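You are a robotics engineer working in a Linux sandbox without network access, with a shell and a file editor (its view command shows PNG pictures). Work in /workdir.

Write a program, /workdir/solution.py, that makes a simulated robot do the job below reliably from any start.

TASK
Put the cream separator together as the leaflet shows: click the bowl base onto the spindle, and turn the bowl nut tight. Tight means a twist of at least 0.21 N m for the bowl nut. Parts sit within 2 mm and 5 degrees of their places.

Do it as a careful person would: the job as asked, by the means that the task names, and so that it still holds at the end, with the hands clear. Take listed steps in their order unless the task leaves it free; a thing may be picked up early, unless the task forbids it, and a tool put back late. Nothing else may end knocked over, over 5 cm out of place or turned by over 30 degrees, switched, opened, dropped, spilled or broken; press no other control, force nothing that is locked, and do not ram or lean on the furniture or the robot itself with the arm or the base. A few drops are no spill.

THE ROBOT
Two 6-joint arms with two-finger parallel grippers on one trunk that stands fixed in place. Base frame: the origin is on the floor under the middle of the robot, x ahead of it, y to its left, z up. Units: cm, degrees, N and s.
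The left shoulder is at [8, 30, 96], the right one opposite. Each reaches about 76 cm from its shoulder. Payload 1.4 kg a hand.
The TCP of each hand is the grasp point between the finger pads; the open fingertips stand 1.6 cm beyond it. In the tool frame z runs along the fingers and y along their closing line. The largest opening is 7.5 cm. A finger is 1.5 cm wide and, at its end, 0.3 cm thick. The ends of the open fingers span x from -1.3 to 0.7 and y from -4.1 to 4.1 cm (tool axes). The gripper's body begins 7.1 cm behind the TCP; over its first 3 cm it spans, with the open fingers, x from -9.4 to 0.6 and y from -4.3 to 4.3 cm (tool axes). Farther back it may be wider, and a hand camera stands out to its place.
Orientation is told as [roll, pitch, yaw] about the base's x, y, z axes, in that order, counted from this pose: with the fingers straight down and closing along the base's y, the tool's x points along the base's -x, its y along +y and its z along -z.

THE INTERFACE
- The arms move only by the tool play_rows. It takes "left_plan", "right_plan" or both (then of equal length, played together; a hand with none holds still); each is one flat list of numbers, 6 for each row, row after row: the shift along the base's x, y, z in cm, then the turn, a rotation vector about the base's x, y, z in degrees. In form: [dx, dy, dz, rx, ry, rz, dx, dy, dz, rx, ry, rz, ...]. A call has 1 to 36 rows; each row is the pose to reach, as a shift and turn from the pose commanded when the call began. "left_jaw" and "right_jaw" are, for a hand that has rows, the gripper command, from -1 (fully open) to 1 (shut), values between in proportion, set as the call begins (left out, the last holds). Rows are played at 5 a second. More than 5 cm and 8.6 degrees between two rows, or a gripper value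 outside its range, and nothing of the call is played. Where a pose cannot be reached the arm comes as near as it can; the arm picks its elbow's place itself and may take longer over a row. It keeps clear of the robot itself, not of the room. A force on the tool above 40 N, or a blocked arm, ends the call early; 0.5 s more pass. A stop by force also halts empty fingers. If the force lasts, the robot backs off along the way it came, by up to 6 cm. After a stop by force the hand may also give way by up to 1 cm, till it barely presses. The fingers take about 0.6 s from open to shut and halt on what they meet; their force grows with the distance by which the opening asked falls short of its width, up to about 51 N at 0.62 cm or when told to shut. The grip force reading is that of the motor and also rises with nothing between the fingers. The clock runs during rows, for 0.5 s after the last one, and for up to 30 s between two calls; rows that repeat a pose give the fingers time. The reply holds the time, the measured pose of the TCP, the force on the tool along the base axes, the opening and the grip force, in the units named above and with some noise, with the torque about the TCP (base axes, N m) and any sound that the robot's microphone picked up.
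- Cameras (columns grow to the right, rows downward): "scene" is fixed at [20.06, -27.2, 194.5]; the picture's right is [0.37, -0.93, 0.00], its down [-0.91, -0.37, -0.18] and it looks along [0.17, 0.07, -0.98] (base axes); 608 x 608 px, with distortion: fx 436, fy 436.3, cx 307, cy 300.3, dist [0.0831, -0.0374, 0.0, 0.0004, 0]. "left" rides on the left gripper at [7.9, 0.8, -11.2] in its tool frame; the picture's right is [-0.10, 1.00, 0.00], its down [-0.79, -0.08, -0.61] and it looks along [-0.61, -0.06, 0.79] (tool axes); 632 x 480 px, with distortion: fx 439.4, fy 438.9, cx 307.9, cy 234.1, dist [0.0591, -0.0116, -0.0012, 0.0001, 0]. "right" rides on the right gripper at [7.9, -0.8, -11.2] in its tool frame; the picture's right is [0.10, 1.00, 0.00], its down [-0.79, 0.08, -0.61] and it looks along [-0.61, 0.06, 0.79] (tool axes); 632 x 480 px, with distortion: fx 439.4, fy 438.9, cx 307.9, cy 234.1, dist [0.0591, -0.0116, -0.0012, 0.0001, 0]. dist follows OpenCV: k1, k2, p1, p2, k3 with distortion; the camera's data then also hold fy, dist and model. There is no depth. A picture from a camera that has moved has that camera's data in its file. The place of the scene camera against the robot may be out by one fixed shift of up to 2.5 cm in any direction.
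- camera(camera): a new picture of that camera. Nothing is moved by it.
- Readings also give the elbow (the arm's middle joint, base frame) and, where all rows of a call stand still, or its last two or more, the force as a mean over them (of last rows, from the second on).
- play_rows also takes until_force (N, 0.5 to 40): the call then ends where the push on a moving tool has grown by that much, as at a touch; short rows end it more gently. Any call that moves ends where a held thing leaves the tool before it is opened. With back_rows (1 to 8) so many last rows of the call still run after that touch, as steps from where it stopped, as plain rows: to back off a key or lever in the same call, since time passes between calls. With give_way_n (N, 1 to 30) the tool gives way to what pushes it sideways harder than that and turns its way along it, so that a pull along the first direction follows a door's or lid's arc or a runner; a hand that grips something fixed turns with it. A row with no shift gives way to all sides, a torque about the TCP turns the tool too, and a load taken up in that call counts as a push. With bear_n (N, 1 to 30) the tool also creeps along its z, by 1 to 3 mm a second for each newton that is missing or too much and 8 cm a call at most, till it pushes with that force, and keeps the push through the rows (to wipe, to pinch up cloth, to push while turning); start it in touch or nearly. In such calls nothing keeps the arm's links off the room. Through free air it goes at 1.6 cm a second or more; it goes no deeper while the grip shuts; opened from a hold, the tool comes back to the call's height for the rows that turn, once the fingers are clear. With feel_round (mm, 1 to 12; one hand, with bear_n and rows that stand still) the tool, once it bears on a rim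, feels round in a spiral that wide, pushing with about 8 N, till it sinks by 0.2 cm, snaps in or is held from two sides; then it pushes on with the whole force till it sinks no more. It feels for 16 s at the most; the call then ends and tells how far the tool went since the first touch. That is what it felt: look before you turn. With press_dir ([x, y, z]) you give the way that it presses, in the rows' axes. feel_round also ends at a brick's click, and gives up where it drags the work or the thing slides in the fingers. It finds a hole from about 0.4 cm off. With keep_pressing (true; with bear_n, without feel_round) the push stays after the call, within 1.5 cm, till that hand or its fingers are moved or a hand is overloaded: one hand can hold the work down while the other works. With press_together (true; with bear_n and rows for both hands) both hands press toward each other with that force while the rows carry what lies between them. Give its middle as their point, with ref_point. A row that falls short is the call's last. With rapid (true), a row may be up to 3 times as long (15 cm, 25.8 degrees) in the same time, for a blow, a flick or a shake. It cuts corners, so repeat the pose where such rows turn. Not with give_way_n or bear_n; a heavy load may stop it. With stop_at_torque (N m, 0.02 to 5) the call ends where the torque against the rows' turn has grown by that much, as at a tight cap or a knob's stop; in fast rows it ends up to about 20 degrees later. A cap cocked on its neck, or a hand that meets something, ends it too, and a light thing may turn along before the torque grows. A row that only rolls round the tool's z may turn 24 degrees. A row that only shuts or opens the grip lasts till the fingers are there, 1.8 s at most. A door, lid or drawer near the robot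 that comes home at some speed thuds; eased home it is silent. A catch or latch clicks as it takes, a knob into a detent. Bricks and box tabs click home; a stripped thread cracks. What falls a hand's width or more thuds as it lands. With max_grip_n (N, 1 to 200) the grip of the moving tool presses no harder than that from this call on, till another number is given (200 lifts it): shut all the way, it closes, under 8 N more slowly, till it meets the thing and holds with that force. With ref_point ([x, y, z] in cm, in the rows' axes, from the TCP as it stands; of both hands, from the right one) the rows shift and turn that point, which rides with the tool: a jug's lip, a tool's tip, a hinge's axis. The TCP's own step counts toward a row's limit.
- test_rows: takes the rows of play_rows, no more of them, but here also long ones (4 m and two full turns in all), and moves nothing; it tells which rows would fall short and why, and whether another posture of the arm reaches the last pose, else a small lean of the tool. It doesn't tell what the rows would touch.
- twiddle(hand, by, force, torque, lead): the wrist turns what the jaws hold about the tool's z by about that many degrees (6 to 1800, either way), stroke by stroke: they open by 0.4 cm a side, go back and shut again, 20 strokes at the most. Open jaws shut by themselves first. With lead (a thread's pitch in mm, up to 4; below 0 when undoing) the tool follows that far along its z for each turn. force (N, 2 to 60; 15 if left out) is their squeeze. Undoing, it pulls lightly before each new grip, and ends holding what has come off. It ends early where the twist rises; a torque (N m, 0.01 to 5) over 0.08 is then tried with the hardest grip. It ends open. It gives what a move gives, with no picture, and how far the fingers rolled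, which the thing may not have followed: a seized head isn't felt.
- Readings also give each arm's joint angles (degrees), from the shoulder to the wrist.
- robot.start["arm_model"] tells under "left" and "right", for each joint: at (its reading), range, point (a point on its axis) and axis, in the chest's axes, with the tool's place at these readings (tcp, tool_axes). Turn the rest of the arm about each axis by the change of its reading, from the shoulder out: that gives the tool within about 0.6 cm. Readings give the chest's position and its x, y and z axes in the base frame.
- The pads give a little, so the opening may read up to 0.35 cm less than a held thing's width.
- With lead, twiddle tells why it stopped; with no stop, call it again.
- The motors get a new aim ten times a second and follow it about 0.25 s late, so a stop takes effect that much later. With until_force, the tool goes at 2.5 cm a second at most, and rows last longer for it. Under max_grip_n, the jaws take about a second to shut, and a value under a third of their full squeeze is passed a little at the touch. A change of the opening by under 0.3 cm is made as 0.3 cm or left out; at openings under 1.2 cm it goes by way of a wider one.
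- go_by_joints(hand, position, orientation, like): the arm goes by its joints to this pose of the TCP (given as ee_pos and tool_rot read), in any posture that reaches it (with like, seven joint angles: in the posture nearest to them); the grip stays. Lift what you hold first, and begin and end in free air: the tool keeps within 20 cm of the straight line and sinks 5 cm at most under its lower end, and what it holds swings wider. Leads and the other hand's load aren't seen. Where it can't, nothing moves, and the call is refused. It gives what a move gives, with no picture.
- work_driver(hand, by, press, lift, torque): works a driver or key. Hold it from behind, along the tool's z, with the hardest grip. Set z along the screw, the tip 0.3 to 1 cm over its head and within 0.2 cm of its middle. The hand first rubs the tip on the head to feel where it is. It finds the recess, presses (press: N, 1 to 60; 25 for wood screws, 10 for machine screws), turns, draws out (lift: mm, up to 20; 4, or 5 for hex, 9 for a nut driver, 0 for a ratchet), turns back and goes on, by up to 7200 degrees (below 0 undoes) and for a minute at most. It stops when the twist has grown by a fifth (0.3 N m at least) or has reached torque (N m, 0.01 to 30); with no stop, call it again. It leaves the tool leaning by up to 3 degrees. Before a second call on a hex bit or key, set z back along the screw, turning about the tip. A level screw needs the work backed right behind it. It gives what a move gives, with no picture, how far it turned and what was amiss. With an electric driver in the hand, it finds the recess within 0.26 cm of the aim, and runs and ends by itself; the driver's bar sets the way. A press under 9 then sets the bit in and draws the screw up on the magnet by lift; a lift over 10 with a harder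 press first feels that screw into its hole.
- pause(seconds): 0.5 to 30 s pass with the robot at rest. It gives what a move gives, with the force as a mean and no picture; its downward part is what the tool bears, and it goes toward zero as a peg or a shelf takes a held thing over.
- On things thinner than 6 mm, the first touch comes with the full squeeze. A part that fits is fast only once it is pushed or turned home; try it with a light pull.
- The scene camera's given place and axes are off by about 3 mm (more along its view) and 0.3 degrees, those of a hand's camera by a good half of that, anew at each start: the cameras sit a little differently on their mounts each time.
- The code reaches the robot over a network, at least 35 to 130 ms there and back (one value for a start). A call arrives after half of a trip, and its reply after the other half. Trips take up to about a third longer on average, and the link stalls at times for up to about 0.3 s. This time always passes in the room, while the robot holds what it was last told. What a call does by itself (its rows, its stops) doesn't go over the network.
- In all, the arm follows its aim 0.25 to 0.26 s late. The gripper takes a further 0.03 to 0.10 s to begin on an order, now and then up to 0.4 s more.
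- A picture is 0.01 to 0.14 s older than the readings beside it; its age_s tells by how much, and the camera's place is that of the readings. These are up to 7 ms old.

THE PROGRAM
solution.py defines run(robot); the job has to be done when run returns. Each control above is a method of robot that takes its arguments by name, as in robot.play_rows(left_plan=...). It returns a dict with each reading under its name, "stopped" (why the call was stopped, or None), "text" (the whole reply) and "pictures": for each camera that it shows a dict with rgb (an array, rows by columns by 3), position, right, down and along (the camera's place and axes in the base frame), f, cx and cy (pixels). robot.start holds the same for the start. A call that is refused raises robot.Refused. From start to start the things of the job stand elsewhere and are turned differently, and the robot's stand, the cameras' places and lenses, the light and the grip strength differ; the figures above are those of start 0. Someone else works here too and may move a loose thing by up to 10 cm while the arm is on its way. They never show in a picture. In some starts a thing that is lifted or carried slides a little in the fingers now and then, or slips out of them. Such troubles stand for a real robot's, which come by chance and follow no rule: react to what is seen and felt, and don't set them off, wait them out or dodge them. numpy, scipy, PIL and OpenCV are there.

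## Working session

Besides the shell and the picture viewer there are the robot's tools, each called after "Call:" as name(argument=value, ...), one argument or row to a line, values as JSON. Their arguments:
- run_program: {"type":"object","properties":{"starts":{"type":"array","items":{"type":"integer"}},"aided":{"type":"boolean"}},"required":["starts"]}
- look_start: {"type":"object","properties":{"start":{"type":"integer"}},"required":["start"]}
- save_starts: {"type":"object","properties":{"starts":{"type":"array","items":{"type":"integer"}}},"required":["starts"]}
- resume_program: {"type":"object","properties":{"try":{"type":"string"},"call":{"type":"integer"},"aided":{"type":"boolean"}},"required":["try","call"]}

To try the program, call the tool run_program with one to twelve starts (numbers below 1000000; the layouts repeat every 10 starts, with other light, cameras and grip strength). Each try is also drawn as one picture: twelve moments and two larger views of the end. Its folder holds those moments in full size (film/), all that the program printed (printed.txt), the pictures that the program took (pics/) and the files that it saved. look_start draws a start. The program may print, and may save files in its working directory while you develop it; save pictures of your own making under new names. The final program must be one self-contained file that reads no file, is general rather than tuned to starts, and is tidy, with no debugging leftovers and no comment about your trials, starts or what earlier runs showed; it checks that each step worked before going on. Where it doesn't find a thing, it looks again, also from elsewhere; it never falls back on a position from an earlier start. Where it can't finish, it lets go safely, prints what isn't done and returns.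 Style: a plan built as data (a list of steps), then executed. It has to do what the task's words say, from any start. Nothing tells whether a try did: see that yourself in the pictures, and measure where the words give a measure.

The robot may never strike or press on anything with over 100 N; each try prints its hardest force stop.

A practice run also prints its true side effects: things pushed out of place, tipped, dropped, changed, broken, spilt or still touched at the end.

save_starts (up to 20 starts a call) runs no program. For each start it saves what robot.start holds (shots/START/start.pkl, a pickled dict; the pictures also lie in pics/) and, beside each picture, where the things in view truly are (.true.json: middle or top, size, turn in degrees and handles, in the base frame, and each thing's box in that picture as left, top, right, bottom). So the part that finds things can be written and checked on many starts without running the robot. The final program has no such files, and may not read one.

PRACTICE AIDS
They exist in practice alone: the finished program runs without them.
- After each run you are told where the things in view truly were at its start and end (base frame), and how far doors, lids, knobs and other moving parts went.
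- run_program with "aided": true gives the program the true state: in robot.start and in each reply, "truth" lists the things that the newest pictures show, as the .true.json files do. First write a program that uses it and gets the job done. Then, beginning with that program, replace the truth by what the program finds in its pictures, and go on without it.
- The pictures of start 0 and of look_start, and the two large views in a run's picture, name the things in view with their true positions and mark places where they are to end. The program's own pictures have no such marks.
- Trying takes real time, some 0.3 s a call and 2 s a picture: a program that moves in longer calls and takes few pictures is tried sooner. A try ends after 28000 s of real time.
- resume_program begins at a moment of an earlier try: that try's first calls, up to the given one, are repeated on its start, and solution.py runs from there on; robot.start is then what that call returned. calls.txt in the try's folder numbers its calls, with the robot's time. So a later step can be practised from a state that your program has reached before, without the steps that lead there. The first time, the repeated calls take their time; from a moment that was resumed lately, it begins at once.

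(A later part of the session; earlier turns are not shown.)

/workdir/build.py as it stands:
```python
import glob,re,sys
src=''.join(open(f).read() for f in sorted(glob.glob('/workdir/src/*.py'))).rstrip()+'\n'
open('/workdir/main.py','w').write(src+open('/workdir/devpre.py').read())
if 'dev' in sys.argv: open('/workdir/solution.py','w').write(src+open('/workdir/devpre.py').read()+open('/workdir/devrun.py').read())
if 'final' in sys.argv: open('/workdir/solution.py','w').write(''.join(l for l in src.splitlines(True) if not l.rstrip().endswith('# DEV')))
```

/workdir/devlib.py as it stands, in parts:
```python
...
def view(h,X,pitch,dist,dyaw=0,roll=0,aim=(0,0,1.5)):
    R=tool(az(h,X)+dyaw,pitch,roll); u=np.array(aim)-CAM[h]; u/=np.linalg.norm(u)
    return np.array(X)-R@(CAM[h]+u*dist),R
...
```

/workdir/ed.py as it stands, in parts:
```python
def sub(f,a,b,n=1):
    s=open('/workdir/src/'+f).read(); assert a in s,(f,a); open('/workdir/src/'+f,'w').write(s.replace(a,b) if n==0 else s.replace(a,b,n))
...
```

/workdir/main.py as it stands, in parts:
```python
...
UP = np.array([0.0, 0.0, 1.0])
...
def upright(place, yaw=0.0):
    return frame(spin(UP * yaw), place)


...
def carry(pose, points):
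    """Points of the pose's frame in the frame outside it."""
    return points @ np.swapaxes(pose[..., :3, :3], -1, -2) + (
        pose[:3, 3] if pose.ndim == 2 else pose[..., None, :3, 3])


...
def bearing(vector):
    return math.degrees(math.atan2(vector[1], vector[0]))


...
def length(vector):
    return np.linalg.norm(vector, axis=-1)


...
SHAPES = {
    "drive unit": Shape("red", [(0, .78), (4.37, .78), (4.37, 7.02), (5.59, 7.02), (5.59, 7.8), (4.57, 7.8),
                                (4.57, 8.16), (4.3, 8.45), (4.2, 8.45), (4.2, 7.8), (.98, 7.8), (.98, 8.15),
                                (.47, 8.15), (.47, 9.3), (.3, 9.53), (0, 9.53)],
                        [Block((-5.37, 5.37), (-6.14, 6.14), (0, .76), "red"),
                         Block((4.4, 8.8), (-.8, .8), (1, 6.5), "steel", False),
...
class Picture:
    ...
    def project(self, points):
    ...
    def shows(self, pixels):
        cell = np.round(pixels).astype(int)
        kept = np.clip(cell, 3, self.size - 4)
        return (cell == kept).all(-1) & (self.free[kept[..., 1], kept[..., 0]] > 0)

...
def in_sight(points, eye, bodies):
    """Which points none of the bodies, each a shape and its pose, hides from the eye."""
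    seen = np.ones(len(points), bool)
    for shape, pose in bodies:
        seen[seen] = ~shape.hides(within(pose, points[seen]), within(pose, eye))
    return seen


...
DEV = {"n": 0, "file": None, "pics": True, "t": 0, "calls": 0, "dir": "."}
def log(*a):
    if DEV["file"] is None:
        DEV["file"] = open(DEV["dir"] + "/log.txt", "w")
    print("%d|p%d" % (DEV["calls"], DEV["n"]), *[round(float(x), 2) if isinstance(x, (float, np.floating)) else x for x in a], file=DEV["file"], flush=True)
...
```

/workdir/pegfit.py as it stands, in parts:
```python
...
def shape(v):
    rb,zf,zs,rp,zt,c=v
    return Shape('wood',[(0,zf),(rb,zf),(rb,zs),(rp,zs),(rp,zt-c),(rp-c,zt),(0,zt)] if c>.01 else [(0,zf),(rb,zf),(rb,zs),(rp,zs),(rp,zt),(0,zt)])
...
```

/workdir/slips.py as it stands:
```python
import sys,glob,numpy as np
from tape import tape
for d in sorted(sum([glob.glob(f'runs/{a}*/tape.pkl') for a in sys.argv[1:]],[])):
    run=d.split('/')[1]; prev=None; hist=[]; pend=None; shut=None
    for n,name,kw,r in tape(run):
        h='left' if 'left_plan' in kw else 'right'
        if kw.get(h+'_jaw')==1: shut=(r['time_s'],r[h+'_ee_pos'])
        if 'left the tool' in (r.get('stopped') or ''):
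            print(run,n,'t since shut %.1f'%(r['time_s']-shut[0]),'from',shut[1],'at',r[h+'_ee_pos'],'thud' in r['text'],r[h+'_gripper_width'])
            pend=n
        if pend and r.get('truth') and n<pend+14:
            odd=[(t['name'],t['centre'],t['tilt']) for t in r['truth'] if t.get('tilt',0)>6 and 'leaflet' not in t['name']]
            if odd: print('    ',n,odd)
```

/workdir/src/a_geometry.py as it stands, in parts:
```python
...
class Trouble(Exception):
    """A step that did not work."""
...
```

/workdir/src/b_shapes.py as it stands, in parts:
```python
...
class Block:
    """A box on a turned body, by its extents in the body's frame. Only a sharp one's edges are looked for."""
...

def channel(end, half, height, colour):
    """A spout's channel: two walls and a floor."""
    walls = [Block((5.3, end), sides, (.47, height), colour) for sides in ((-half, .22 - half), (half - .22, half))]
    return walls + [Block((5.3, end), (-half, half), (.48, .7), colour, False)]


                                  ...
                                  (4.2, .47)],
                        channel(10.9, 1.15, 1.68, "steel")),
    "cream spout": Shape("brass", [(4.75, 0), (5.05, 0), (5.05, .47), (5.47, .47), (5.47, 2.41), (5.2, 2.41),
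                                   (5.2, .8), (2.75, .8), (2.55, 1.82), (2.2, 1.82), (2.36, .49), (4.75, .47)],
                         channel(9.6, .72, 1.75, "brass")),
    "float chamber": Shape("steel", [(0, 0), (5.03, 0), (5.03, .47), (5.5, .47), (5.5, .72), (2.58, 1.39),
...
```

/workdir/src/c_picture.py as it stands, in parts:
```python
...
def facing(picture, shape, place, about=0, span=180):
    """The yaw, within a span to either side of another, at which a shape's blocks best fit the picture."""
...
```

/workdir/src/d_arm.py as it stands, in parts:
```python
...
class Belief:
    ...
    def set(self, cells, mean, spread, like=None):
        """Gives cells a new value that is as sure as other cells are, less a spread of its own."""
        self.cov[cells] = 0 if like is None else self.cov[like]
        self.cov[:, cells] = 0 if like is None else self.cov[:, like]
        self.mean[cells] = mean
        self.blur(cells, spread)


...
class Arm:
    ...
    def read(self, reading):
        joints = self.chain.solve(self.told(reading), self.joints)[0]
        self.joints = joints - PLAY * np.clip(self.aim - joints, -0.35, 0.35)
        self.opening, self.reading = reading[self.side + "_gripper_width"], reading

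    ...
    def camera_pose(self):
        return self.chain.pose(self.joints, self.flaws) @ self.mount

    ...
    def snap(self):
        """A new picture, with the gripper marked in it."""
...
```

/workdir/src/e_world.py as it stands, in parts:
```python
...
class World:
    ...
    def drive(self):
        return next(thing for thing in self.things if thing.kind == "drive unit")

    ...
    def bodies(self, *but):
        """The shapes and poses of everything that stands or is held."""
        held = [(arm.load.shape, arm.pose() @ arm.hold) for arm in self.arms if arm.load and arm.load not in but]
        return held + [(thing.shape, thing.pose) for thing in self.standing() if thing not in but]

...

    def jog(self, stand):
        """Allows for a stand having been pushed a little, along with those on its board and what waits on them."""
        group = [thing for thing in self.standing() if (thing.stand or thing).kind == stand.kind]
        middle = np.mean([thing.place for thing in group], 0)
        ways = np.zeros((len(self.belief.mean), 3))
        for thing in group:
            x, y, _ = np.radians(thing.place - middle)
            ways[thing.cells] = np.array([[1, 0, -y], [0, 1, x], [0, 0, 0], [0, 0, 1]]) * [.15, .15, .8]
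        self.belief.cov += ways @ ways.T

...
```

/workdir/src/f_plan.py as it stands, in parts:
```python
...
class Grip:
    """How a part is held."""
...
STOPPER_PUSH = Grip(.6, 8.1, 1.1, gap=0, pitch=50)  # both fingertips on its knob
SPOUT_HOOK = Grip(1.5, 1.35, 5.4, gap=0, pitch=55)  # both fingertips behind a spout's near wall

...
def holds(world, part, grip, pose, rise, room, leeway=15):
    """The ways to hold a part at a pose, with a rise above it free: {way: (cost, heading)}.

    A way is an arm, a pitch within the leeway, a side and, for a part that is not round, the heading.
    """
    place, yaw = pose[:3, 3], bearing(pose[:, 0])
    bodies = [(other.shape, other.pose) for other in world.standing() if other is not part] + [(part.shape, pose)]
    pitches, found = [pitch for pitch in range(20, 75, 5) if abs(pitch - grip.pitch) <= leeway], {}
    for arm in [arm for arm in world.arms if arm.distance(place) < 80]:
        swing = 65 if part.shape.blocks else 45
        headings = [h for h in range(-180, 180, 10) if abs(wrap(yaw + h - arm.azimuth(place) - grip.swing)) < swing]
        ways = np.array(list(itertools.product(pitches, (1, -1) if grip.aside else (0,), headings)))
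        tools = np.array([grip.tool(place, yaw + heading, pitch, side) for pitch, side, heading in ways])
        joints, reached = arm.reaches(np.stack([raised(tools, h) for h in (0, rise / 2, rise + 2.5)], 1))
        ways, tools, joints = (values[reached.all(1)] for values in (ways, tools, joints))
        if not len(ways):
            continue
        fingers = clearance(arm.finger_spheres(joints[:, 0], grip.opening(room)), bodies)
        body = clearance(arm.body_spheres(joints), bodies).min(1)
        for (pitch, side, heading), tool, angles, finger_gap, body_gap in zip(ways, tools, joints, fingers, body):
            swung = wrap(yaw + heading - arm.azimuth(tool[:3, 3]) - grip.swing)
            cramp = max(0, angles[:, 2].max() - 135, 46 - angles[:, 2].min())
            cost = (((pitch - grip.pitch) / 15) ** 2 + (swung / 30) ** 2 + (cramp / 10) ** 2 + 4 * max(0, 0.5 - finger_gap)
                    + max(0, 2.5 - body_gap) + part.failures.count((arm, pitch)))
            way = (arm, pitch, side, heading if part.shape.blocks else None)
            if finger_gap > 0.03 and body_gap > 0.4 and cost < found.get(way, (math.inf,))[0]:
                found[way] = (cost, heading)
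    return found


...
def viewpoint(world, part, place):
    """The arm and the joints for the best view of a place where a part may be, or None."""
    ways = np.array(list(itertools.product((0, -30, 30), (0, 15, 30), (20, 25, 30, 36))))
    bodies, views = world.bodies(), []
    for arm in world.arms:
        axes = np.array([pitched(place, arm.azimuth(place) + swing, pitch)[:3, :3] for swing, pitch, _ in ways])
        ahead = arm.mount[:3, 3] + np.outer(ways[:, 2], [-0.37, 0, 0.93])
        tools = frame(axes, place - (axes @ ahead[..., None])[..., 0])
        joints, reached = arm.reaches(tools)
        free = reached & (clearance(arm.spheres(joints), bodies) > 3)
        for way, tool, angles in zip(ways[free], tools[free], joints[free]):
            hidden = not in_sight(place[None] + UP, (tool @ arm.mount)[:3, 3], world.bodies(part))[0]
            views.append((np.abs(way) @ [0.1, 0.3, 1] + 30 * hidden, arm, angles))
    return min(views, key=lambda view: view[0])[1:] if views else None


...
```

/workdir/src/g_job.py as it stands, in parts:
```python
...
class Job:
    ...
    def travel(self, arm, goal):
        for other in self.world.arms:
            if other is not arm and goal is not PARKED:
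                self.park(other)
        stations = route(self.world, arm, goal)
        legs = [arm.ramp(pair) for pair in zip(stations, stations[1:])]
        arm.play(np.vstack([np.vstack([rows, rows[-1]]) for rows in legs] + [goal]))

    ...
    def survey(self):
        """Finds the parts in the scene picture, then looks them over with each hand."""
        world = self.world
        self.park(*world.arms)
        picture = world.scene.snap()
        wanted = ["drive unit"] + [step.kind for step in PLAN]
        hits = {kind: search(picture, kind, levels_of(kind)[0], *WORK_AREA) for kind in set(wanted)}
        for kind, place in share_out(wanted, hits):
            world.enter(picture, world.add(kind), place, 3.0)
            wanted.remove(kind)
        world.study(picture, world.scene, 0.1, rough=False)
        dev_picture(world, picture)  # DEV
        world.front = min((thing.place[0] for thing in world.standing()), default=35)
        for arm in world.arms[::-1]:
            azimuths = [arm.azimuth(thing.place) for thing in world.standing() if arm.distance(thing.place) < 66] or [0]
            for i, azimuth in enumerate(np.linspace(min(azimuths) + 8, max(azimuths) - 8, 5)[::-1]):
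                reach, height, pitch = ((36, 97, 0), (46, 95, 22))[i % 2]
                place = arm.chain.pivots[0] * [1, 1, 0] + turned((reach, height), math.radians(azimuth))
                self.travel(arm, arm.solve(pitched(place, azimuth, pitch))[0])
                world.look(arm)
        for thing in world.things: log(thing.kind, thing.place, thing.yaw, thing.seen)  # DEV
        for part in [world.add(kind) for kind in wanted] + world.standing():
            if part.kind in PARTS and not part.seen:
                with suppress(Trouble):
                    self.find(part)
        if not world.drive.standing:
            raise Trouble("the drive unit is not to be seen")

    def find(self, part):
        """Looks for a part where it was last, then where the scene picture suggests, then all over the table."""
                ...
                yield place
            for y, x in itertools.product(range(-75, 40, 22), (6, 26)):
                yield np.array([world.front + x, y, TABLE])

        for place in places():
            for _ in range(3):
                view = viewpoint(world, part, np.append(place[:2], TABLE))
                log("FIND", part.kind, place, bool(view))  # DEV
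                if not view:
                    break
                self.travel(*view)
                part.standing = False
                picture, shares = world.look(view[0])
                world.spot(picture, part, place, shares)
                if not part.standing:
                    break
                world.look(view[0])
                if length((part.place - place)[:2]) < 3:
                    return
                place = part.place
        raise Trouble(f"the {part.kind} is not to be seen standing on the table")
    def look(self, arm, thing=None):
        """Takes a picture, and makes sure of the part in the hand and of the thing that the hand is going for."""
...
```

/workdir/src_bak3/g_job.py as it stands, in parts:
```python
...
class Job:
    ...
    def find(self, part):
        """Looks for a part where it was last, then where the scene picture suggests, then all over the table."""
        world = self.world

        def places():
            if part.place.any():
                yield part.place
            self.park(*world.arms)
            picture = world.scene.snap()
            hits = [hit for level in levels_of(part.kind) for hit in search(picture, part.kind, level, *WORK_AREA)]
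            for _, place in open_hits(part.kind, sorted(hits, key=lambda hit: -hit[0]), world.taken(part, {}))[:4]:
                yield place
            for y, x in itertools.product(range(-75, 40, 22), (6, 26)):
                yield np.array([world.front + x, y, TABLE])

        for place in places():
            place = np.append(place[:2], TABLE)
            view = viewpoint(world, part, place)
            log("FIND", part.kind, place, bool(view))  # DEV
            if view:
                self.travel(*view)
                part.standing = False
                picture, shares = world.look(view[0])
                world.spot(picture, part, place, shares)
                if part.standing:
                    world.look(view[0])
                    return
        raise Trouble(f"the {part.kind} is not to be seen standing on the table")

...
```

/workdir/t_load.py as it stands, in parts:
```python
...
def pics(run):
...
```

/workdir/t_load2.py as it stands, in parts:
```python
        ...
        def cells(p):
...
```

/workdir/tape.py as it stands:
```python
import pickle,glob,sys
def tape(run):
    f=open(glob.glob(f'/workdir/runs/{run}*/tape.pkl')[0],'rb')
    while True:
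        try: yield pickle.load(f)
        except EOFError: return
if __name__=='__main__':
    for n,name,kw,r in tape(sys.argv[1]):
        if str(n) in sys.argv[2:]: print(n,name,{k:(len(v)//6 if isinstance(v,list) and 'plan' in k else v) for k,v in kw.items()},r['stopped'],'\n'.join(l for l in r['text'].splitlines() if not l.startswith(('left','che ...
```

View /workdir/v/t.jpg

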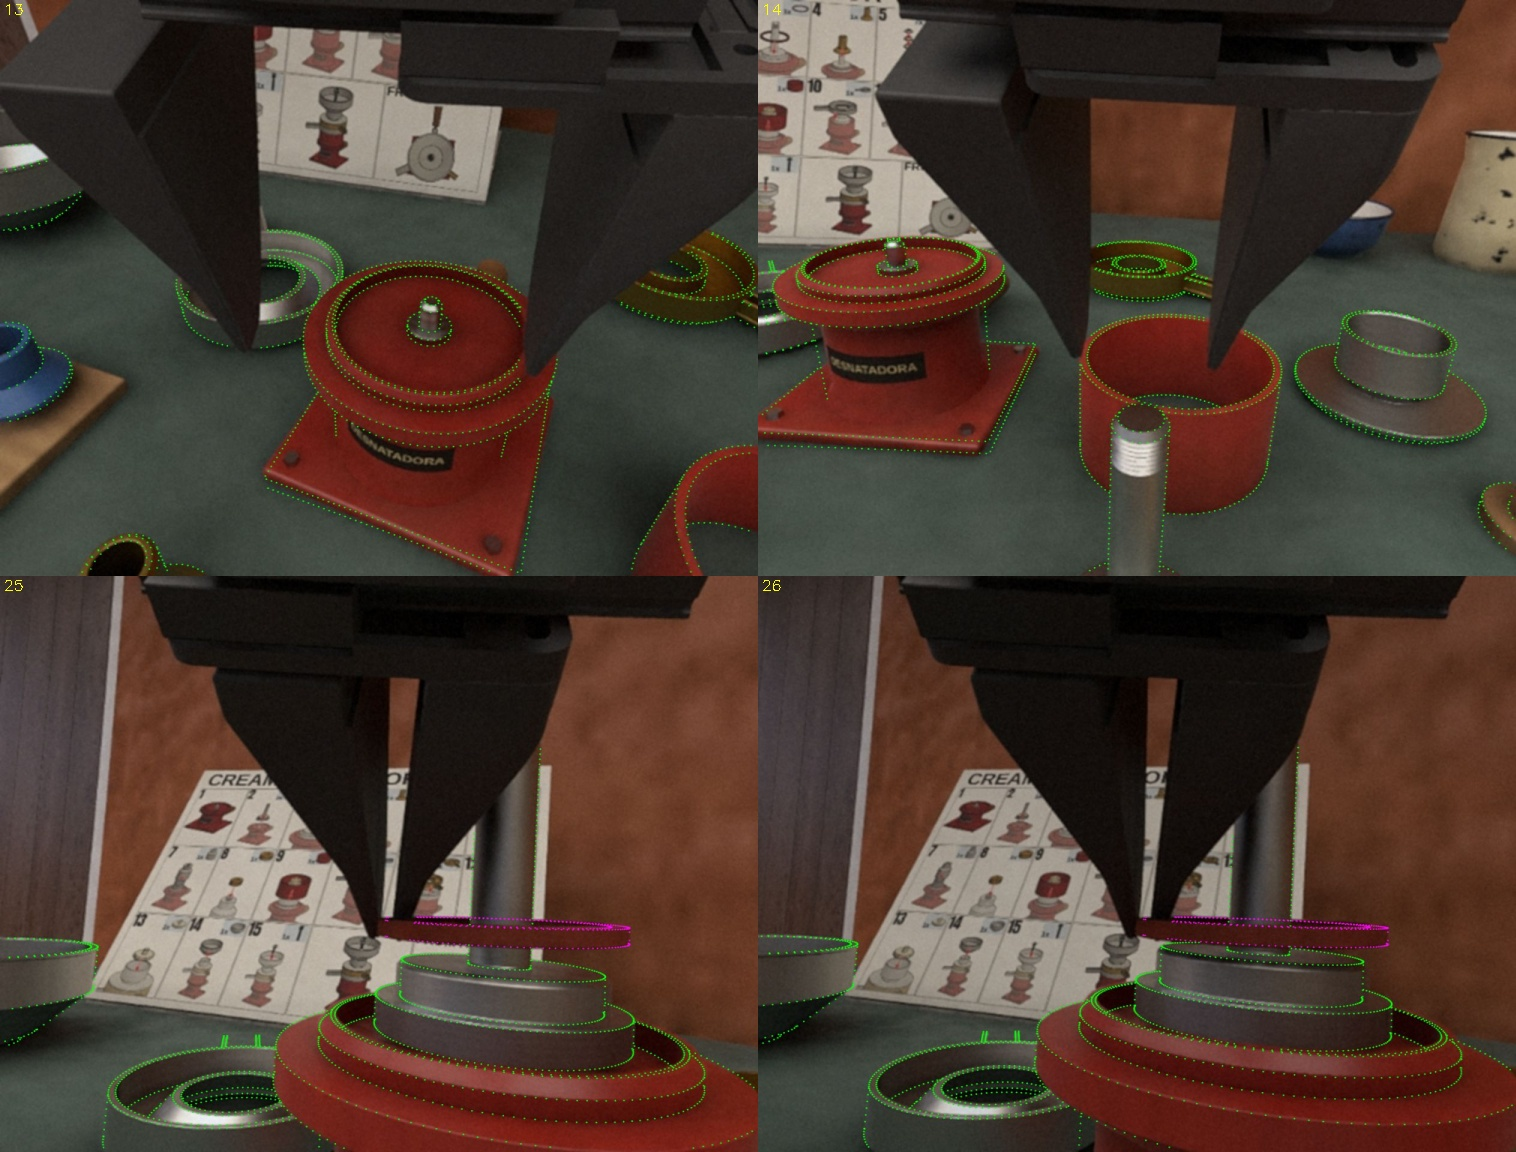

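```bash
cd /workdir; cat src/c_picture.py
```

```text
# ---------------------------------------------------------------- pictures

# Each colour as log(red / green), log(blue / green) and log(brightness / the table's), then their spreads.
COLOURS = {
    "table": (-.17, -.035, -.1, .05, .05, .45),
    "steel": (.01, -.01, .3, .07, .07, .6),
    "white": (.01, -.03, .8, .05, .05, .3),
    "black": (.02, -.02, -.7, .10, .10, .3),
    "red": (.85, -.13, -.1, .26, .10, .5),
    "brass": (.25, -.85, -.1, .15, .32, .6),
    "wood": (.23, -.27, .3, .07, .08, .4),
    "blue": (-.35, .4, 0, .17, .12, .5),
}
WAYS = 8
SURE = 0.3


def slopes_of(rgb, blur):
    soft = 8 * np.sqrt(cv2.GaussianBlur(rgb.astype(np.float32), (0, 0), blur) + 6)
    return [cv2.Sobel(soft, cv2.CV_32F, dx, 1 - dx, scale=1 / 8) for dx in (1, 0)]


class Picture:
    """A picture with its lens, its camera's pose and the pixels that the robot does not cover."""

    def __init__(self, shot):
        self.rgb = shot["rgb"]
        self.size = np.array(self.rgb.shape[1::-1])
        self.focal = np.array([shot["f"], shot.get("fy", shot["f"])])
        self.centre = np.array([shot["cx"], shot["cy"]])
        self.lens = np.array(shot.get("dist", np.zeros(5)), float)
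        self.pose = frame(squared_up([shot["right"], shot["down"], shot["along"]]), shot["position"])
        self.free = np.ones(self.rgb.shape[:2], np.uint8)
        self.slopes = slopes_of(self.rgb, 0.7)
        self.layers = {}

    @property
    def eye(self):
        return self.pose[:3, 3]

    def depth(self, points):
        return (points - self.eye) @ self.pose[:3, 2]

    def scale(self, point):
        """Pixels to the centimetre at a point."""
        return self.focal[0] / max(length(point - self.eye), 5)

    def project(self, points):
        local = within(self.pose, points)
        x, y = (np.clip(local[..., i] / np.maximum(local[..., 2], 1e-3), -1.4, 1.4) for i in (0, 1))
        k1, k2, p1, p2, k3 = self.lens
        r = x * x + y * y
        grow = 1 + np.minimum(r, 1.5) * k1 + np.minimum(r, 1.5) ** 2 * (k2 + np.minimum(r, 1.5) * k3)
        return self.centre + self.focal * np.stack([x * grow + 2 * p1 * x * y + p2 * (r + 2 * x * x),
                                                    y * grow + p1 * (r + 2 * y * y) + 2 * p2 * x * y], -1)

    def at_height(self, pixels, height):
        """The points of a level plane that the pixels show."""
        matrix = np.array([[self.focal[0], 0, self.centre[0]], [0, self.focal[1], self.centre[1]], [0, 0, 1]])
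        flat = cv2.undistortPoints(np.array(pixels, float).reshape(-1, 1, 2), matrix, self.lens).reshape(-1, 2)
        rays = np.c_[flat, np.ones(len(flat))] @ self.pose[:3, :3].T
        return self.eye + rays * ((height - self.eye[2]) / np.minimum(rays[:, 2:], -1e-3))

    def cover(self, points, margin):
        """Marks what lies behind the hull of the points as unseen."""
        hull = cv2.convexHull(np.round(self.project(points)).astype(np.int32))
        cv2.fillConvexPoly(self.free, hull, 0)
        cv2.polylines(self.free, [hull], True, 0, 2 * margin)

    def shows(self, pixels):
        cell = np.round(pixels).astype(int)
        kept = np.clip(cell, 3, self.size - 4)
        return (cell == kept).all(-1) & (self.free[kept[..., 1], kept[..., 0]] > 0)

    def across(self, points, tangents):
        """Where edge points show, and the directions across the edges there."""
        pixels = self.project(points)
        along = self.project(points + 0.01 * tangents) - pixels
        return pixels, along[:, ::-1] * [1, -1] / (length(along)[:, None] + 1e-12)

    def nearest_edges(self, pixels, normals, reach):
        """How far along each normal a clear edge lies, and how clear it is."""
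        steps = np.arange(-reach - 0.5, reach + 0.6, 0.5)
        line = pixels[:, None] + steps[:, None] * normals[:, None]
        total = 0
        for aside in (-1.5, 0, 1.5):
            spots = (line + aside * (normals[:, ::-1] * [-1, 1])[:, None]).astype(np.float32)
            for slope, share in zip(self.slopes, normals.T):
                total = total + cv2.remap(slope, spots, None, cv2.INTER_LINEAR) * share[:, None, None]
        strength = np.sqrt((total ** 2).mean(2)) / 3 * self.shows(line)
        before, here, after = strength[:, :-2], strength[:, 1:-1], strength[:, 2:]
        merit = (here >= before) & (here > after) & (before > 0) & (after > 0)
        merit = merit * np.minimum(here, 6 + 0.15 * here) * np.exp(-(steps[1:-1] / reach) ** 2)
        best = np.arange(len(pixels)), merit.argmax(1)
        bend = np.minimum(before[best] - 2 * here[best] + after[best], -1e-6)
        fine = np.clip(0.25 * (before[best] - after[best]) / bend, -0.3, 0.3)
        return steps[1:-1][best[1]] + fine, here[best] * (merit[best] > 0)

    def outline(self, shape, pose, others):
        """The points of a shape's outline, in its own frame, that this picture should show."""
        local = shape.outline(within(pose, self.eye), 4 / self.scale(pose[:3, 3]))
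        points, _, out = np.moveaxis(placed(local, pose), 1, 0)
        seen = self.shows(self.project(points)) & (self.depth(points) > 4)
        seen[seen] = in_sight((points + 0.04 * out)[seen], self.eye, others)
        return local[seen]

    def pull(self, outline, reach, pivot):
        """Matches outline points to the picture's edges.

        Returns the normal equations for a shift and turn of the points about the pivot, and the
        share of them that lie on an edge.
        """
        points, slack = outline[:, 0], max(1.0, self.scale(outline[:, 0].mean(0)) / 22)
        reach *= slack
        pixels, normals = self.across(points, outline[:, 1])
        miss, strength = self.nearest_edges(pixels, normals, reach)
        rates = np.stack([((self.project(points + 0.01 * e) - pixels) * normals).sum(1) * 100 for e in np.eye(3)], 1)
        rates = np.c_[rates, np.radians(np.cross(points - pivot, rates))]
        weight = np.clip((strength - 0.8) / 3, 0, 1) / (1 + (miss / (0.3 * reach)) ** 2) ** 2
        weight *= 0.4 / (1 + weight.sum() / 60) / slack ** 2
        on_edge = (np.abs(miss) < slack) & (strength > 1.2)
        return rates.T @ (rates * weight[:, None]), rates.T @ (weight * miss), on_edge.mean()

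    def measure(self, shape, guess, others, pivot, spread, floor=-math.inf):
        """Fits a shape's pose above a floor, from a guess with a covariance of shift and turn about the pivot.

        Returns the pose and the share of its outline that lies on edges; what the fit hides counts as missed.
        """
        expected = 0.9 * len(self.outline(shape, guess, others))
        joint = frame(np.eye(3), pivot)
        hung, firmness = np.linalg.inv(joint) @ guess, np.linalg.inv(spread)
        middle = carry(guess, UP * shape.height / 2)
        shifts, scores = self.match([(shape, guess)], 3 * math.sqrt(spread.diagonal()[:3].max()) * self.scale(middle), others)
        slid = self.pose[:3, :2] @ shifts[scores.argmax()] * self.depth(middle) / self.focal[0]
        fits = []
        for shift, reaches in ((np.zeros(3), (5, 4, 3, 2, 2)), (slid, (9, 7, 5, 4, 3, 2, 2))):
            moved, share = nudged(joint, np.append(shift, np.zeros(3))), 0
            for reach in reaches:
                outline = placed(self.outline(shape, moved @ hung, others), moved @ hung)
                if len(outline) < 12:
                    share = 0
                    break
                info, draw, share = self.pull(outline, reach, moved[:3, 3])
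                moved = nudged(moved, np.linalg.solve(info + firmness, draw - firmness @ step_between(joint, moved)))
            pose = moved @ hung
            fits.append((pose, share * min(1, len(outline) / max(expected, 1)) * (pose[2, 3] > floor)))
        return max(fits, key=lambda fit: fit[1])

    def best_fit(self, shape, guesses, enough, *terms):
        """Measures a shape from the first guess and, unless that share is enough, from the others too."""
        fits = [self.measure(shape, guesses[0], *terms)]
        if fits[0][1] < enough:
            fits += [self.measure(shape, guess, *terms) for guess in guesses[1:]]
        return max(fits, key=lambda fit: fit[1] + 0.04 * (fit is fits[0]))

    def tones(self, rgb):
        """Log colour ratios and brightness, balanced by the table's green."""
        def logs(values):
            r, g, b = np.moveaxis(np.log(values.astype(np.float32) + 4), -1, 0)
            return np.stack([r - g, b - g, np.maximum(r, g) / 2 + g / 2], -1)

        sample = cv2.blur(self.rgb, (5, 5))[::4, ::4][self.free[::4, ::4] > 0]
        sample = logs(sample[sample[:, 1] > 25])
        sample = sample[sample[:, 1] < 0.12]
        green = sample[sample[:, 0] < np.percentile(sample[:, 0], 8) + 0.06]
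        return logs(rgb) - (np.median(green, 0) - [*COLOURS["table"][:2], 0]).astype(np.float32)

    def layer(self, shrink):
        """Maps of a shrunken picture: edge evidence by direction, the odds of each colour, what is seen."""
        if shrink not in self.layers:
            def small(image):
                how = cv2.INTER_AREA if shrink >= 1 else cv2.INTER_CUBIC
                return np.maximum(cv2.resize(image, None, fx=1 / shrink, fy=1 / shrink, interpolation=how), 0)

            rgb = small(self.rgb.astype(np.float32))
            gx, gy = slopes_of(rgb, 0.6)
            edges = [np.tanh(np.sqrt(((gx * math.cos(a) + gy * math.sin(a)) ** 2).mean(2)) / 4)
                     for a in np.arange(WAYS) * math.pi / WAYS]
            edges = [cv2.GaussianBlur(edges[i] - edges[i - WAYS // 2], (0, 0), 0.5) for i in range(WAYS)]
            tones = self.tones(cv2.GaussianBlur(rgb, (0, 0), 0.6))
            odds = np.array([np.exp(-0.5 * (((tones - c[:3]) / c[3:]) ** 2).sum(-1)) for c in COLOURS.values()])
            odds = np.minimum(2 * odds / (odds.sum(0) + 0.02), 1)
            seen = small(self.free.astype(np.float32)) > 0.9
            self.layers[shrink] = np.concatenate([edges, odds, [seen]]).astype(np.float32) * seen
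        return self.layers[shrink]

    def match(self, members, radius, others=()):
        """Slides the look of some shapes, given with their poses, over the picture by up to a radius in pixels.

        Returns the shifts and a score of up to 1 for each.
        """
        place = members[0][1][:3, 3]
        shrink = self.shrink_at(place)
        maps = self.layer(shrink)
        span = math.ceil(radius / shrink)
        shifts = np.stack(np.meshgrid(*[np.arange(-span, span + 1)] * 2), -1).reshape(-1, 2)

        def share(pixels, planes):
            cells = np.round((pixels + 0.5) / shrink - 0.5).astype(int)
            total, seen = np.zeros((2, 2 * span + 1, 2 * span + 1), np.float32)
            for (x, y), plane in zip(cells - span, planes):
                x0, y0 = max(x, 0), max(y, 0)
                x1, y1 = min(x + 2 * span + 1, maps.shape[2]), min(y + 2 * span + 1, maps.shape[1])
                if x0 < x1 and y0 < y1:
                    total[y0 - y:y1 - y, x0 - x:x1 - x] += maps[plane, y0:y1, x0:x1]
                    seen[y0 - y:y1 - y, x0 - x:x1 - x] += maps[-1, y0:y1, x0:x1]
            return (total / np.maximum(seen, 0.5 * len(cells) + 8)).ravel()

        edges, skin, planes, about = look_of(members, others, self.eye, 2.5 * shrink / self.scale(place))
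        edge = share(self.project(edges[:, 0]), self.ways(edges))
        own = plane_of(members[0][0].colour)
        colour = share(self.project(skin), planes) - 0.5 * share(self.project(about), [own] * len(about))
        return shifts * shrink, np.sqrt(np.maximum(edge, 0) * np.maximum(colour, 0))

    def glance(self, points, planes, shrink):
        """The values of a layer's maps where the points show."""
        maps = self.layer(shrink)
        cells = np.round((self.project(points) + 0.5) / shrink - 0.5).astype(int)
        kept = np.clip(cells, 0, np.array(maps.shape[:0:-1]) - 1)
        return maps[planes, kept[..., 1], kept[..., 0]] * (cells == kept).all(-1)

    def shrink_at(self, place):
        return 2.0 ** round(math.log2(max(self.scale(place), 4) / 8))

    def ways(self, outline):
        """The maps that hold the edges of an outline."""
        normals = self.across(outline[:, 0], outline[:, 1])[1]
        return np.round(np.arctan2(normals[:, 1], normals[:, 0]) / math.pi * WAYS).astype(int) % WAYS


def plane_of(colour):
    return WAYS + list(COLOURS).index(colour)


def placed(outline, pose):
    outline = outline @ pose[:3, :3].T
    outline[:, 0] += pose[:3, 3]
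    return outline


def in_sight(points, eye, bodies):
    """Which points none of the bodies, each a shape and its pose, hides from the eye."""
    seen = np.ones(len(points), bool)
    for shape, pose in bodies:
        seen[seen] = ~shape.hides(within(pose, points[seen]), within(pose, eye))
    return seen


def look_of(members, others, eye, gap):
    """The outline of a group of shapes, points on its skin with their colours' maps, and points beside it."""
    def unhidden(points):
        return in_sight(points, eye, [*members, *others])

    edges, skin, planes = [], [], []
    for shape, pose in members:
        outline = placed(shape.outline(within(pose, eye), gap, blocks=False), pose)
        edges.append(outline[unhidden(outline[:, 0] + 0.04 * outline[:, 2])])
        points, normals = np.moveaxis(shape.surface(max(shape.radius / 8, 0.3)) @ pose[:3, :3].T, 1, 0)
        points = points + pose[:3, 3] + 0.04 * normals
        facing = (normals * (eye - points)).sum(1) / length(eye - points)
        points = points[(facing > np.arange(len(points)) * 0.618 % 1) & unhidden(points)]
        skin.append(points)
        planes += [plane_of(shape.colour)] * len(points)
    shape, pose = members[0]
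    angles = np.linspace(0, 2 * math.pi, 24, False)
    hole = shape.corners[:, 0].min() - 0.7
    rings = [(shape.radius + 0.8, 0), (shape.radius + 0.8, shape.height / 2)] + [(hole, 0)] * int(hole > 1)
    about = carry(pose, np.concatenate([turned(ring, angles) for ring in rings]))
    return np.concatenate(edges), np.concatenate(skin), planes, about[unhidden(about)]


def group_at(kind, place):
    """The shapes seen where a part waits: itself and its stand, if that is round."""
    members = [(SHAPES[kind], upright(place))]
    stand, height = STANDS.get(kind, (None, 0))
    if stand and SHAPES[stand].radius and abs(place[2] - TABLE - height) < 0.5:
        members.append((SHAPES[stand], upright(place - UP * height)))
    return members


def search(picture, kind, height, low, high):
    """Where a kind of part may stand at a height between two corners of the table: (score, place), best first."""
    shape = SHAPES[kind]
    tile = min(length(np.append((np.array(low) + high) / 2, height) - picture.eye) / 8, 12)
    lift = UP * shape.height / 2
    corners = tile / 2 * np.array([[1, 1, 0], [1, -1, 0], [-1, 1, 0], [-1, -1, 0]])
    probes = np.array([[x, y, 0] for x, y in itertools.product(np.arange(-1, 1.01, 0.04), repeat=2)])
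    found = []
    for x, y in itertools.product(*(np.arange(a + tile / 2, b + tile / 2, tile) for a, b in zip(low, high))):
        place = np.array([x, y, height])
        about = place + lift + probes * (tile / 2 + shape.radius)
        tint = picture.glance(about, plane_of(shape.colour), picture.shrink_at(place))
        if picture.depth(place) < 8 or tint.mean() * (tile + 2 * shape.radius) ** 2 < 0.35 * shape.radius ** 2:
            continue
        pixel = picture.project(place + lift)
        radius = min(np.abs(picture.project(place + lift + corners) - pixel).max(), 100)
        shifts, scores = picture.match(group_at(kind, place), radius)
        places = picture.at_height(pixel + shifts, height + lift[2]) - lift
        scores = scores * (np.abs(places - place).max(1) < 0.55 * tile)
        while scores.max() > 0.25:
            best = scores.argmax()
            found.append((float(scores[best]), places[best]))
            scores = scores * (length(places - places[best]) > 2.5)
    kept = []
    for score, place in sorted(found, key=lambda hit: -hit[0]):
        if all(length(place - other) > 2.5 for _, other in kept):
            kept.append((score, place))
    return kept


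def open_hits(kind, hits, taken):
    """The good hits at places that no other part, given by its kind and place, takes up."""
    return [(score, place) for score, place in hits if score > SURE and all(
        length(place[:2] - spot[:2]) > 0.8 * (SHAPES[kind].radius + SHAPES[other].radius) for other, spot in taken)]


def share_out(wanted, hits):
    """Gives each wanted kind its best place, the clearest cases first: a list of kinds and places."""
    wanted, given = list(wanted), []

    def lead(kind):
        scores = [score for score, _ in open_hits(kind, hits[kind], given)] + [SURE] * 9
        return scores[0] - scores[wanted.count(kind)]

    while wanted:
        kind = max(wanted, key=lead)
        wanted.remove(kind)
        given += [(kind, place) for _, place in open_hits(kind, hits[kind], given)[:1]]
    return given


def facing(picture, shape, place, about=0, span=180):
    """The yaw, within a span to either side of another, at which a shape's blocks best fit the picture."""
    def fit(yaw):
        pose, total = upright(place, yaw), 0
        eye = within(pose, picture.eye)
        for block in shape.blocks:
            top = np.array([[x, y, block.z[1] + 0.05] for x in np.linspace(*block.x, 9)[1:-1]
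                            for y in np.linspace(*block.y, 7)[1:-1]])
            top = carry(pose, top[~shape.hides(top, eye)])
            total += picture.glance(top, plane_of(block.colour), shrink).sum() / (len(top) + 3)
        edges = placed(shape.outline(eye, 0.4, section=False), pose)
        return total + picture.glance(edges[:, 0], picture.ways(edges), shrink).sum() / (len(edges) + 3)

    shrink = picture.shrink_at(place)
    return max(about + np.arange(-span, span, 2.0), key=fit)
```

```bash
cd /workdir; python3 build.py; cat > t_dy2.py <<'E'
from t_load import *
def squared_to(picture, shape, place, about, others):
    block, along, across = shape.blocks[0], np.linspace(0.1, 0.9, 40)[:, None], np.arange(-0.9, 0.9, 0.04)
    corners = block.corners(block.z[1])
    soft = np.sqrt(picture.rgb.astype(np.float32) + 6)
    yaws, sharpness = about + np.arange(-8, 8.1, 0.25), 0
    N=0
    for start, end in zip(corners, np.roll(corners, 1, 0)):
        line = start + along * (end - start)
        out = np.cross(UP, end - start) / length(end - start)
        strip = line[:, None] + across[:, None] * out
        points = carry(upright(place, about), strip[:, ::11].reshape(-1,3)) + 0.05*UP
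        seen = (picture.shows(picture.project(points)) & in_sight(points, picture.eye, others)).reshape(len(line),-1).all(1)
        if seen.sum() < 12: continue
        N+=seen.sum()
        profiles = np.array([cv2.remap(soft, picture.project(carry(upright(place, yaw), strip[seen].reshape(-1,3))).reshape(seen.sum(),-1,2).astype(np.float32), None, cv2.INTER_LINEAR).sum(0) for yaw in yaws])
        sharpness = sharpness + (np.diff(profiles, axis=1) ** 2).sum((1, 2))
    return (yaws[np.argmax(sharpness)], N) if N else None
for run in sys.argv[1:]:
    out=[]
    for num,pic,things,tool,opening,load,hold,job in pics(run):
        if num>60: break
        p=[q for k,q,_ in things if k=='drive unit'][0]
        r=squared_to(pic,SHAPES['drive unit'],p[:3,3],bearing(p[:,0]),[(SHAPES[k],q) for k,q,_ in things])
        if r and r[1]>=30: out.append('%d:%.1f(%d,%.0f)'%(num,r[0],r[1],length(pic.eye-p[:3,3])))
    print(run[-2:],' '.join(out[:14]),flush=True)
E
python3 t_dy2.py 026_start8{0,1,2,3,4,5,8,9}
```

```text
80 3:0.1(67,53) 4:0.3(40,59) 5:-0.0(92,50) 6:0.3(65,58) 9:0.1(70,37) 14:0.2(40,34) 15:-0.1(40,34) 16:0.2(40,34) 31:-0.1(41,31) 32:0.2(59,32)
81 2:-0.2(41,56) 3:-0.1(80,46) 4:0.1(78,53) 5:-0.1(95,44) 6:-0.4(46,53) 7:0.1(68,46) 9:-0.2(64,45) 12:-0.3(99,39) 13:-0.3(98,39) 14:-0.5(99,40) 30:-0.2(89,36) 31:-0.2(89,36) 32:-0.5(53,36)
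82 2:-0.4(31,57) 3:0.5(64,48) 4:0.6(43,54) 5:0.0(105,45) 6:0.2(100,53) 8:0.4(35,36) 9:0.0(62,45) 12:-0.2(72,38) 13:-0.2(72,38) 14:0.0(72,36) 16:-0.0(69,34) 17:-0.0(69,34) 19:-0.0(69,35) 20:0.2(54,35)
83 3:-0.0(54,47) 4:-0.4(45,53) 5:-0.2(105,44) 6:-0.2(96,52) 7:-0.2(37,48) 9:-0.0(68,43) 10:0.2(30,40) 12:-0.1(90,38) 13:-0.0(90,38) 14:-0.0(79,38) 34:-0.2(84,27) 35:-0.2(83,27) 36:-0.2(106,28)
84 3:-0.0(77,48) 4:0.1(53,54) 5:-0.0(94,44) 6:0.0(57,53) 9:-0.1(68,45) 12:-0.2(93,38) 13:-0.2(94,38) 14:-0.2(95,39) 35:-0.7(31,35) 36:-0.2(51,35) 37:-0.2(59,35)
85 3:-0.2(79,47) 4:0.2(65,53) 5:0.1(95,44) 6:0.2(57,53) 7:0.2(38,47) 9:0.1(68,44) 14:0.2(93,37) 15:-0.0(94,37) 34:-0.3(64,32) 35:-0.0(100,32)
88 3:-0.2(77,46) 4:0.1(73,52) 5:-0.1(95,43) 6:0.4(35,52) 7:1.0(35,47) 9:0.3(62,44) 12:0.0(81,39) 13:0.3(62,40) 27:-0.0(100,29) 28:0.3(32,33) 29:0.3(32,33) 30:0.5(68,29) 31:-0.0(68,29)Traceback (most recent call last):
  File "/workdir/t_dy2.py", line 23, in <module>
    p=[q for k,q,_ in things if k=='drive unit'][0]
      ~~~~~~~~~~~~~~~~~~~~~~~~~~~~~~~~~~~~~~~~~~^^^
IndexError: list index out of range
```

```bash
cd /workdir; cp -r src src_bak6; cat > e3.py <<'E'
from ed import sub
open('src/c_picture.py','w').write(open('src_bak6/c_picture.py').read().rstrip('\n')+'''


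def sharpness(picture, block, place, yaws, others):
    """How closely a picture's edges run along the top edges of a block, for each of its yaws."""
    corners, soft = block.corners(block.z[1]), np.sqrt(picture.rgb.astype(np.float32) + 6)
    total = np.zeros(len(yaws))
    for start, end in zip(corners, np.roll(corners, 1, 0)):
        across = np.outer(np.linspace(-0.9, 0.9, 45), np.cross(UP, end - start) / length(end - start))
        strip = start + np.linspace(0.1, 0.9, 40)[:, None, None] * (end - start) + across
        probes = carry(upright(place, yaws.mean()), strip[:, ::11].reshape(-1, 3)) + 0.05 * UP
        seen = (picture.shows(picture.project(probes)) & in_sight(probes, picture.eye, others)).reshape(40, -1).all(1)
        for i, yaw in enumerate(yaws if seen.sum() > 11 else ()):
            pixels = picture.project(carry(upright(place, yaw), strip[seen].reshape(-1, 3))).astype(np.float32)
            profile = cv2.remap(soft, pixels.reshape(-1, 45, 2), None, cv2.INTER_LINEAR).sum(0)
            total[i] += np.square(np.diff(profile, axis=0)).sum()
    return total


''')
sub('src/e_world.py','''    def jog(self, stand):''','''    def square_drive(self, overview, pictures):
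        """Tells the drive unit's yaw: roughly by its crank in the scene picture, then by its foot in the others."""
        drive, overview.pose = self.drive, self.scene.camera_pose()
        yaws = facing(overview, drive.shape, drive.place) + np.linspace(-8, 8, 65)
        sharp = sum(sharpness(picture, drive.shape.blocks[0], drive.place, yaws, self.bodies()) for picture in pictures)
        self.belief.set(drive.cells[3:], yaws[sharp.argmax()] if sharp.any() else yaws.mean(), 0.1)
        log("  drive yaw", yaws.mean(), drive.yaw)  # DEV

    def jog(self, stand):''')
sub('src/g_job.py','''        picture = world.scene.snap()
        wanted = ["drive unit"]''','''        picture, close_ups = world.scene.snap(), []
        wanted = ["drive unit"]''')
sub('src/g_job.py','''                world.look(arm)
        for thing in world.things: log''','''                close_ups.append(world.look(arm)[0])
        for thing in world.things: log''')
sub('src/g_job.py','''            raise Trouble("the drive unit is not to be seen")
''','''            raise Trouble("the drive unit is not to be seen")
        world.square_drive(picture, close_ups)
''')
sub('src/b_shapes.py','''def channel(end, half, height, colour):
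    """A spout's channel: two walls and a floor."""
    walls = [Block((5.3, end), sides, (.47, height), colour) for sides in ((-half, .22 - half), (half - .22, half))]
    return walls + [Block((5.3, end), (-half, half), (.48, .7), colour, False)]''','''def channel(end, half, colour):
    """A spout's channel: two walls and a floor."""
    walls = [Block((5.3, end), sides, (.6, 1.72), colour) for sides in ((-half, .1 - half), (half - .1, half))]
    return walls + [Block((5.3, end), (-half, half), (.61, .7), colour, False)]''')
sub('src/b_shapes.py','channel(10.9, 1.15, 1.68, "steel")','channel(10.9, 1.03, "steel")')
sub('src/b_shapes.py','channel(9.6, .72, 1.75, "brass")','channel(9.6, .72, "brass")')
sub('src/f_plan.py','SPOUT_HOOK = Grip(1.5, 1.35,','SPOUT_HOOK = Grip(1.5, 1.45,')
sub('src/f_plan.py','body_gap > 0.4','body_gap > 0.3')
sub('src/f_plan.py','(0, 15, 30), (20, 25, 30, 36))))','(0, 15, 30, 45), (16, 20, 25, 30, 36))))')
sub('src/f_plan.py','views.append((np.abs(way) @ [0.1, 0.3, 1] + 30 * hidden, arm, angles))','views.append((np.abs(way - [0, 0, 21]) @ [0.1, 0.3, 1] + 30 * hidden, arm, angles))')
sub('src/g_job.py','''                if not view:
                    continue
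                self.travel(*view)
                arm = view[0]
''','''                if view:
                    self.travel(*view)
                    arm = view[0]
            if arm is None:
                continue
''')
E
python3 e3.py; tail -c 300 src/c_picture.py | cat -A | tail -5; head -3 src/d_arm.py; sed -n 1,200p src/a_geometry.py | grep -n "def \|^[A-Z]"; python3 slips.py 026 2>&1 | tail -12
```

```text
            profile = cv2.remap(soft, pixels.reshape(-1, 45, 2), None, cv2.INTER_LINEAR).sum(0)$
            total[i] += np.square(np.diff(profile, axis=0)).sum()$
    return total$
$
$
# ---------------------------------------------------------------- the arms

class Belief:
3:The parts are found in the scene picture and measured in the hands' pictures by their outlines.
4:The same pictures teach a filter how far each arm's readings are off. Units: cm, degrees, N.
15:TABLE = 74.0
16:UP = np.array([0.0, 0.0, 1.0])
17:FINGERS_DOWN = np.diag([-1.0, 1.0, -1.0])
18:HANDS = ("right", "left")
27:def spin(vector):
36:def frame(axes, place):
44:def upright(place, yaw=0.0):
48:def pitched(place, yaw, pitch):
53:def raised(pose, height):
57:def nudged(pose, step):
62:def swayed(pose, pivot, steps):
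68:def step_between(start, end):
75:def carry(pose, points):
81:def within(pose, points):
85:def squared_up(axes):
90:def wrap(angle):
94:def bearing(vector):
98:def tilt_of(pose):
102:def length(vector):
     843 [('milk tank', [56.3, 24.3, 78.0], 20)]
     844 [('milk tank', [56.6, 24.7, 77.6], 8)]
     845 [('milk tank', [56.6, 24.7, 77.6], 8)]
     846 [('milk tank', [56.6, 24.7, 77.6], 8)]
     847 [('milk tank', [56.6, 24.7, 77.6], 8)]
     848 [('milk tank', [56.6, 24.7, 77.6], 8)]
     849 [('milk tank', [56.6, 24.7, 77.6], 8)]
     850 [('milk tank', [56.6, 24.7, 77.6], 8)]
     851 [('milk tank', [56.6, 24.7, 77.6], 8)]
     852 [('milk tank', [56.6, 24.7, 77.6], 8)]
     853 [('milk tank', [56.6, 24.7, 77.6], 8)]
     854 [('milk tank', [56.6, 24.7, 77.6], 8)]Traceback (most recent call last):
  File "/workdir/e3.py", line 22, in <module>
    sub('src/e_world.py','''    def jog(self, stand):''','''    def square_drive(self, overview, pictures):
    ~~~^^^^^^^^^^^^^^^^^^^^^^^^^^^^^^^^^^^^^^^^^^^^^^^^^^^^^^^^^^^^^^^^^^^^^^^^^^^^^^^^^^^^^^^^^^^^^^^^^^^^
            """Tells the drive unit's yaw: roughly by its crank in the scene picture, then by its foot in the others."""
            ^^^^^^^^^^^^^^^^^^^^^^^^^^^^^^^^^^^^^^^^^^^^^^^^^^^^^^^^^^^^^^^^^^^^^^^^^^^^^^^^^^^^^^^^^^^^^^^^^^^^^^^^^^^^
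    ...<5 lines>...
    
    
        def jog(self, stand):''')
        ^^^^^^^^^^^^^^^^^^^^^^^^^
  File "/workdir/ed.py", line 2, in sub
    s=open('/workdir/src/'+f).read(); assert a in s,(f,a); open('/workdir/src/'+f,'w').write(s.replace(a,b) if n==0 else s.replace(a,b,n))
      ~~~~^^^^^^^^^^^^^^^^^^^
FileNotFoundError: [Errno 2] No such file or directory: '/workdir/src/src/e_world.py'
```

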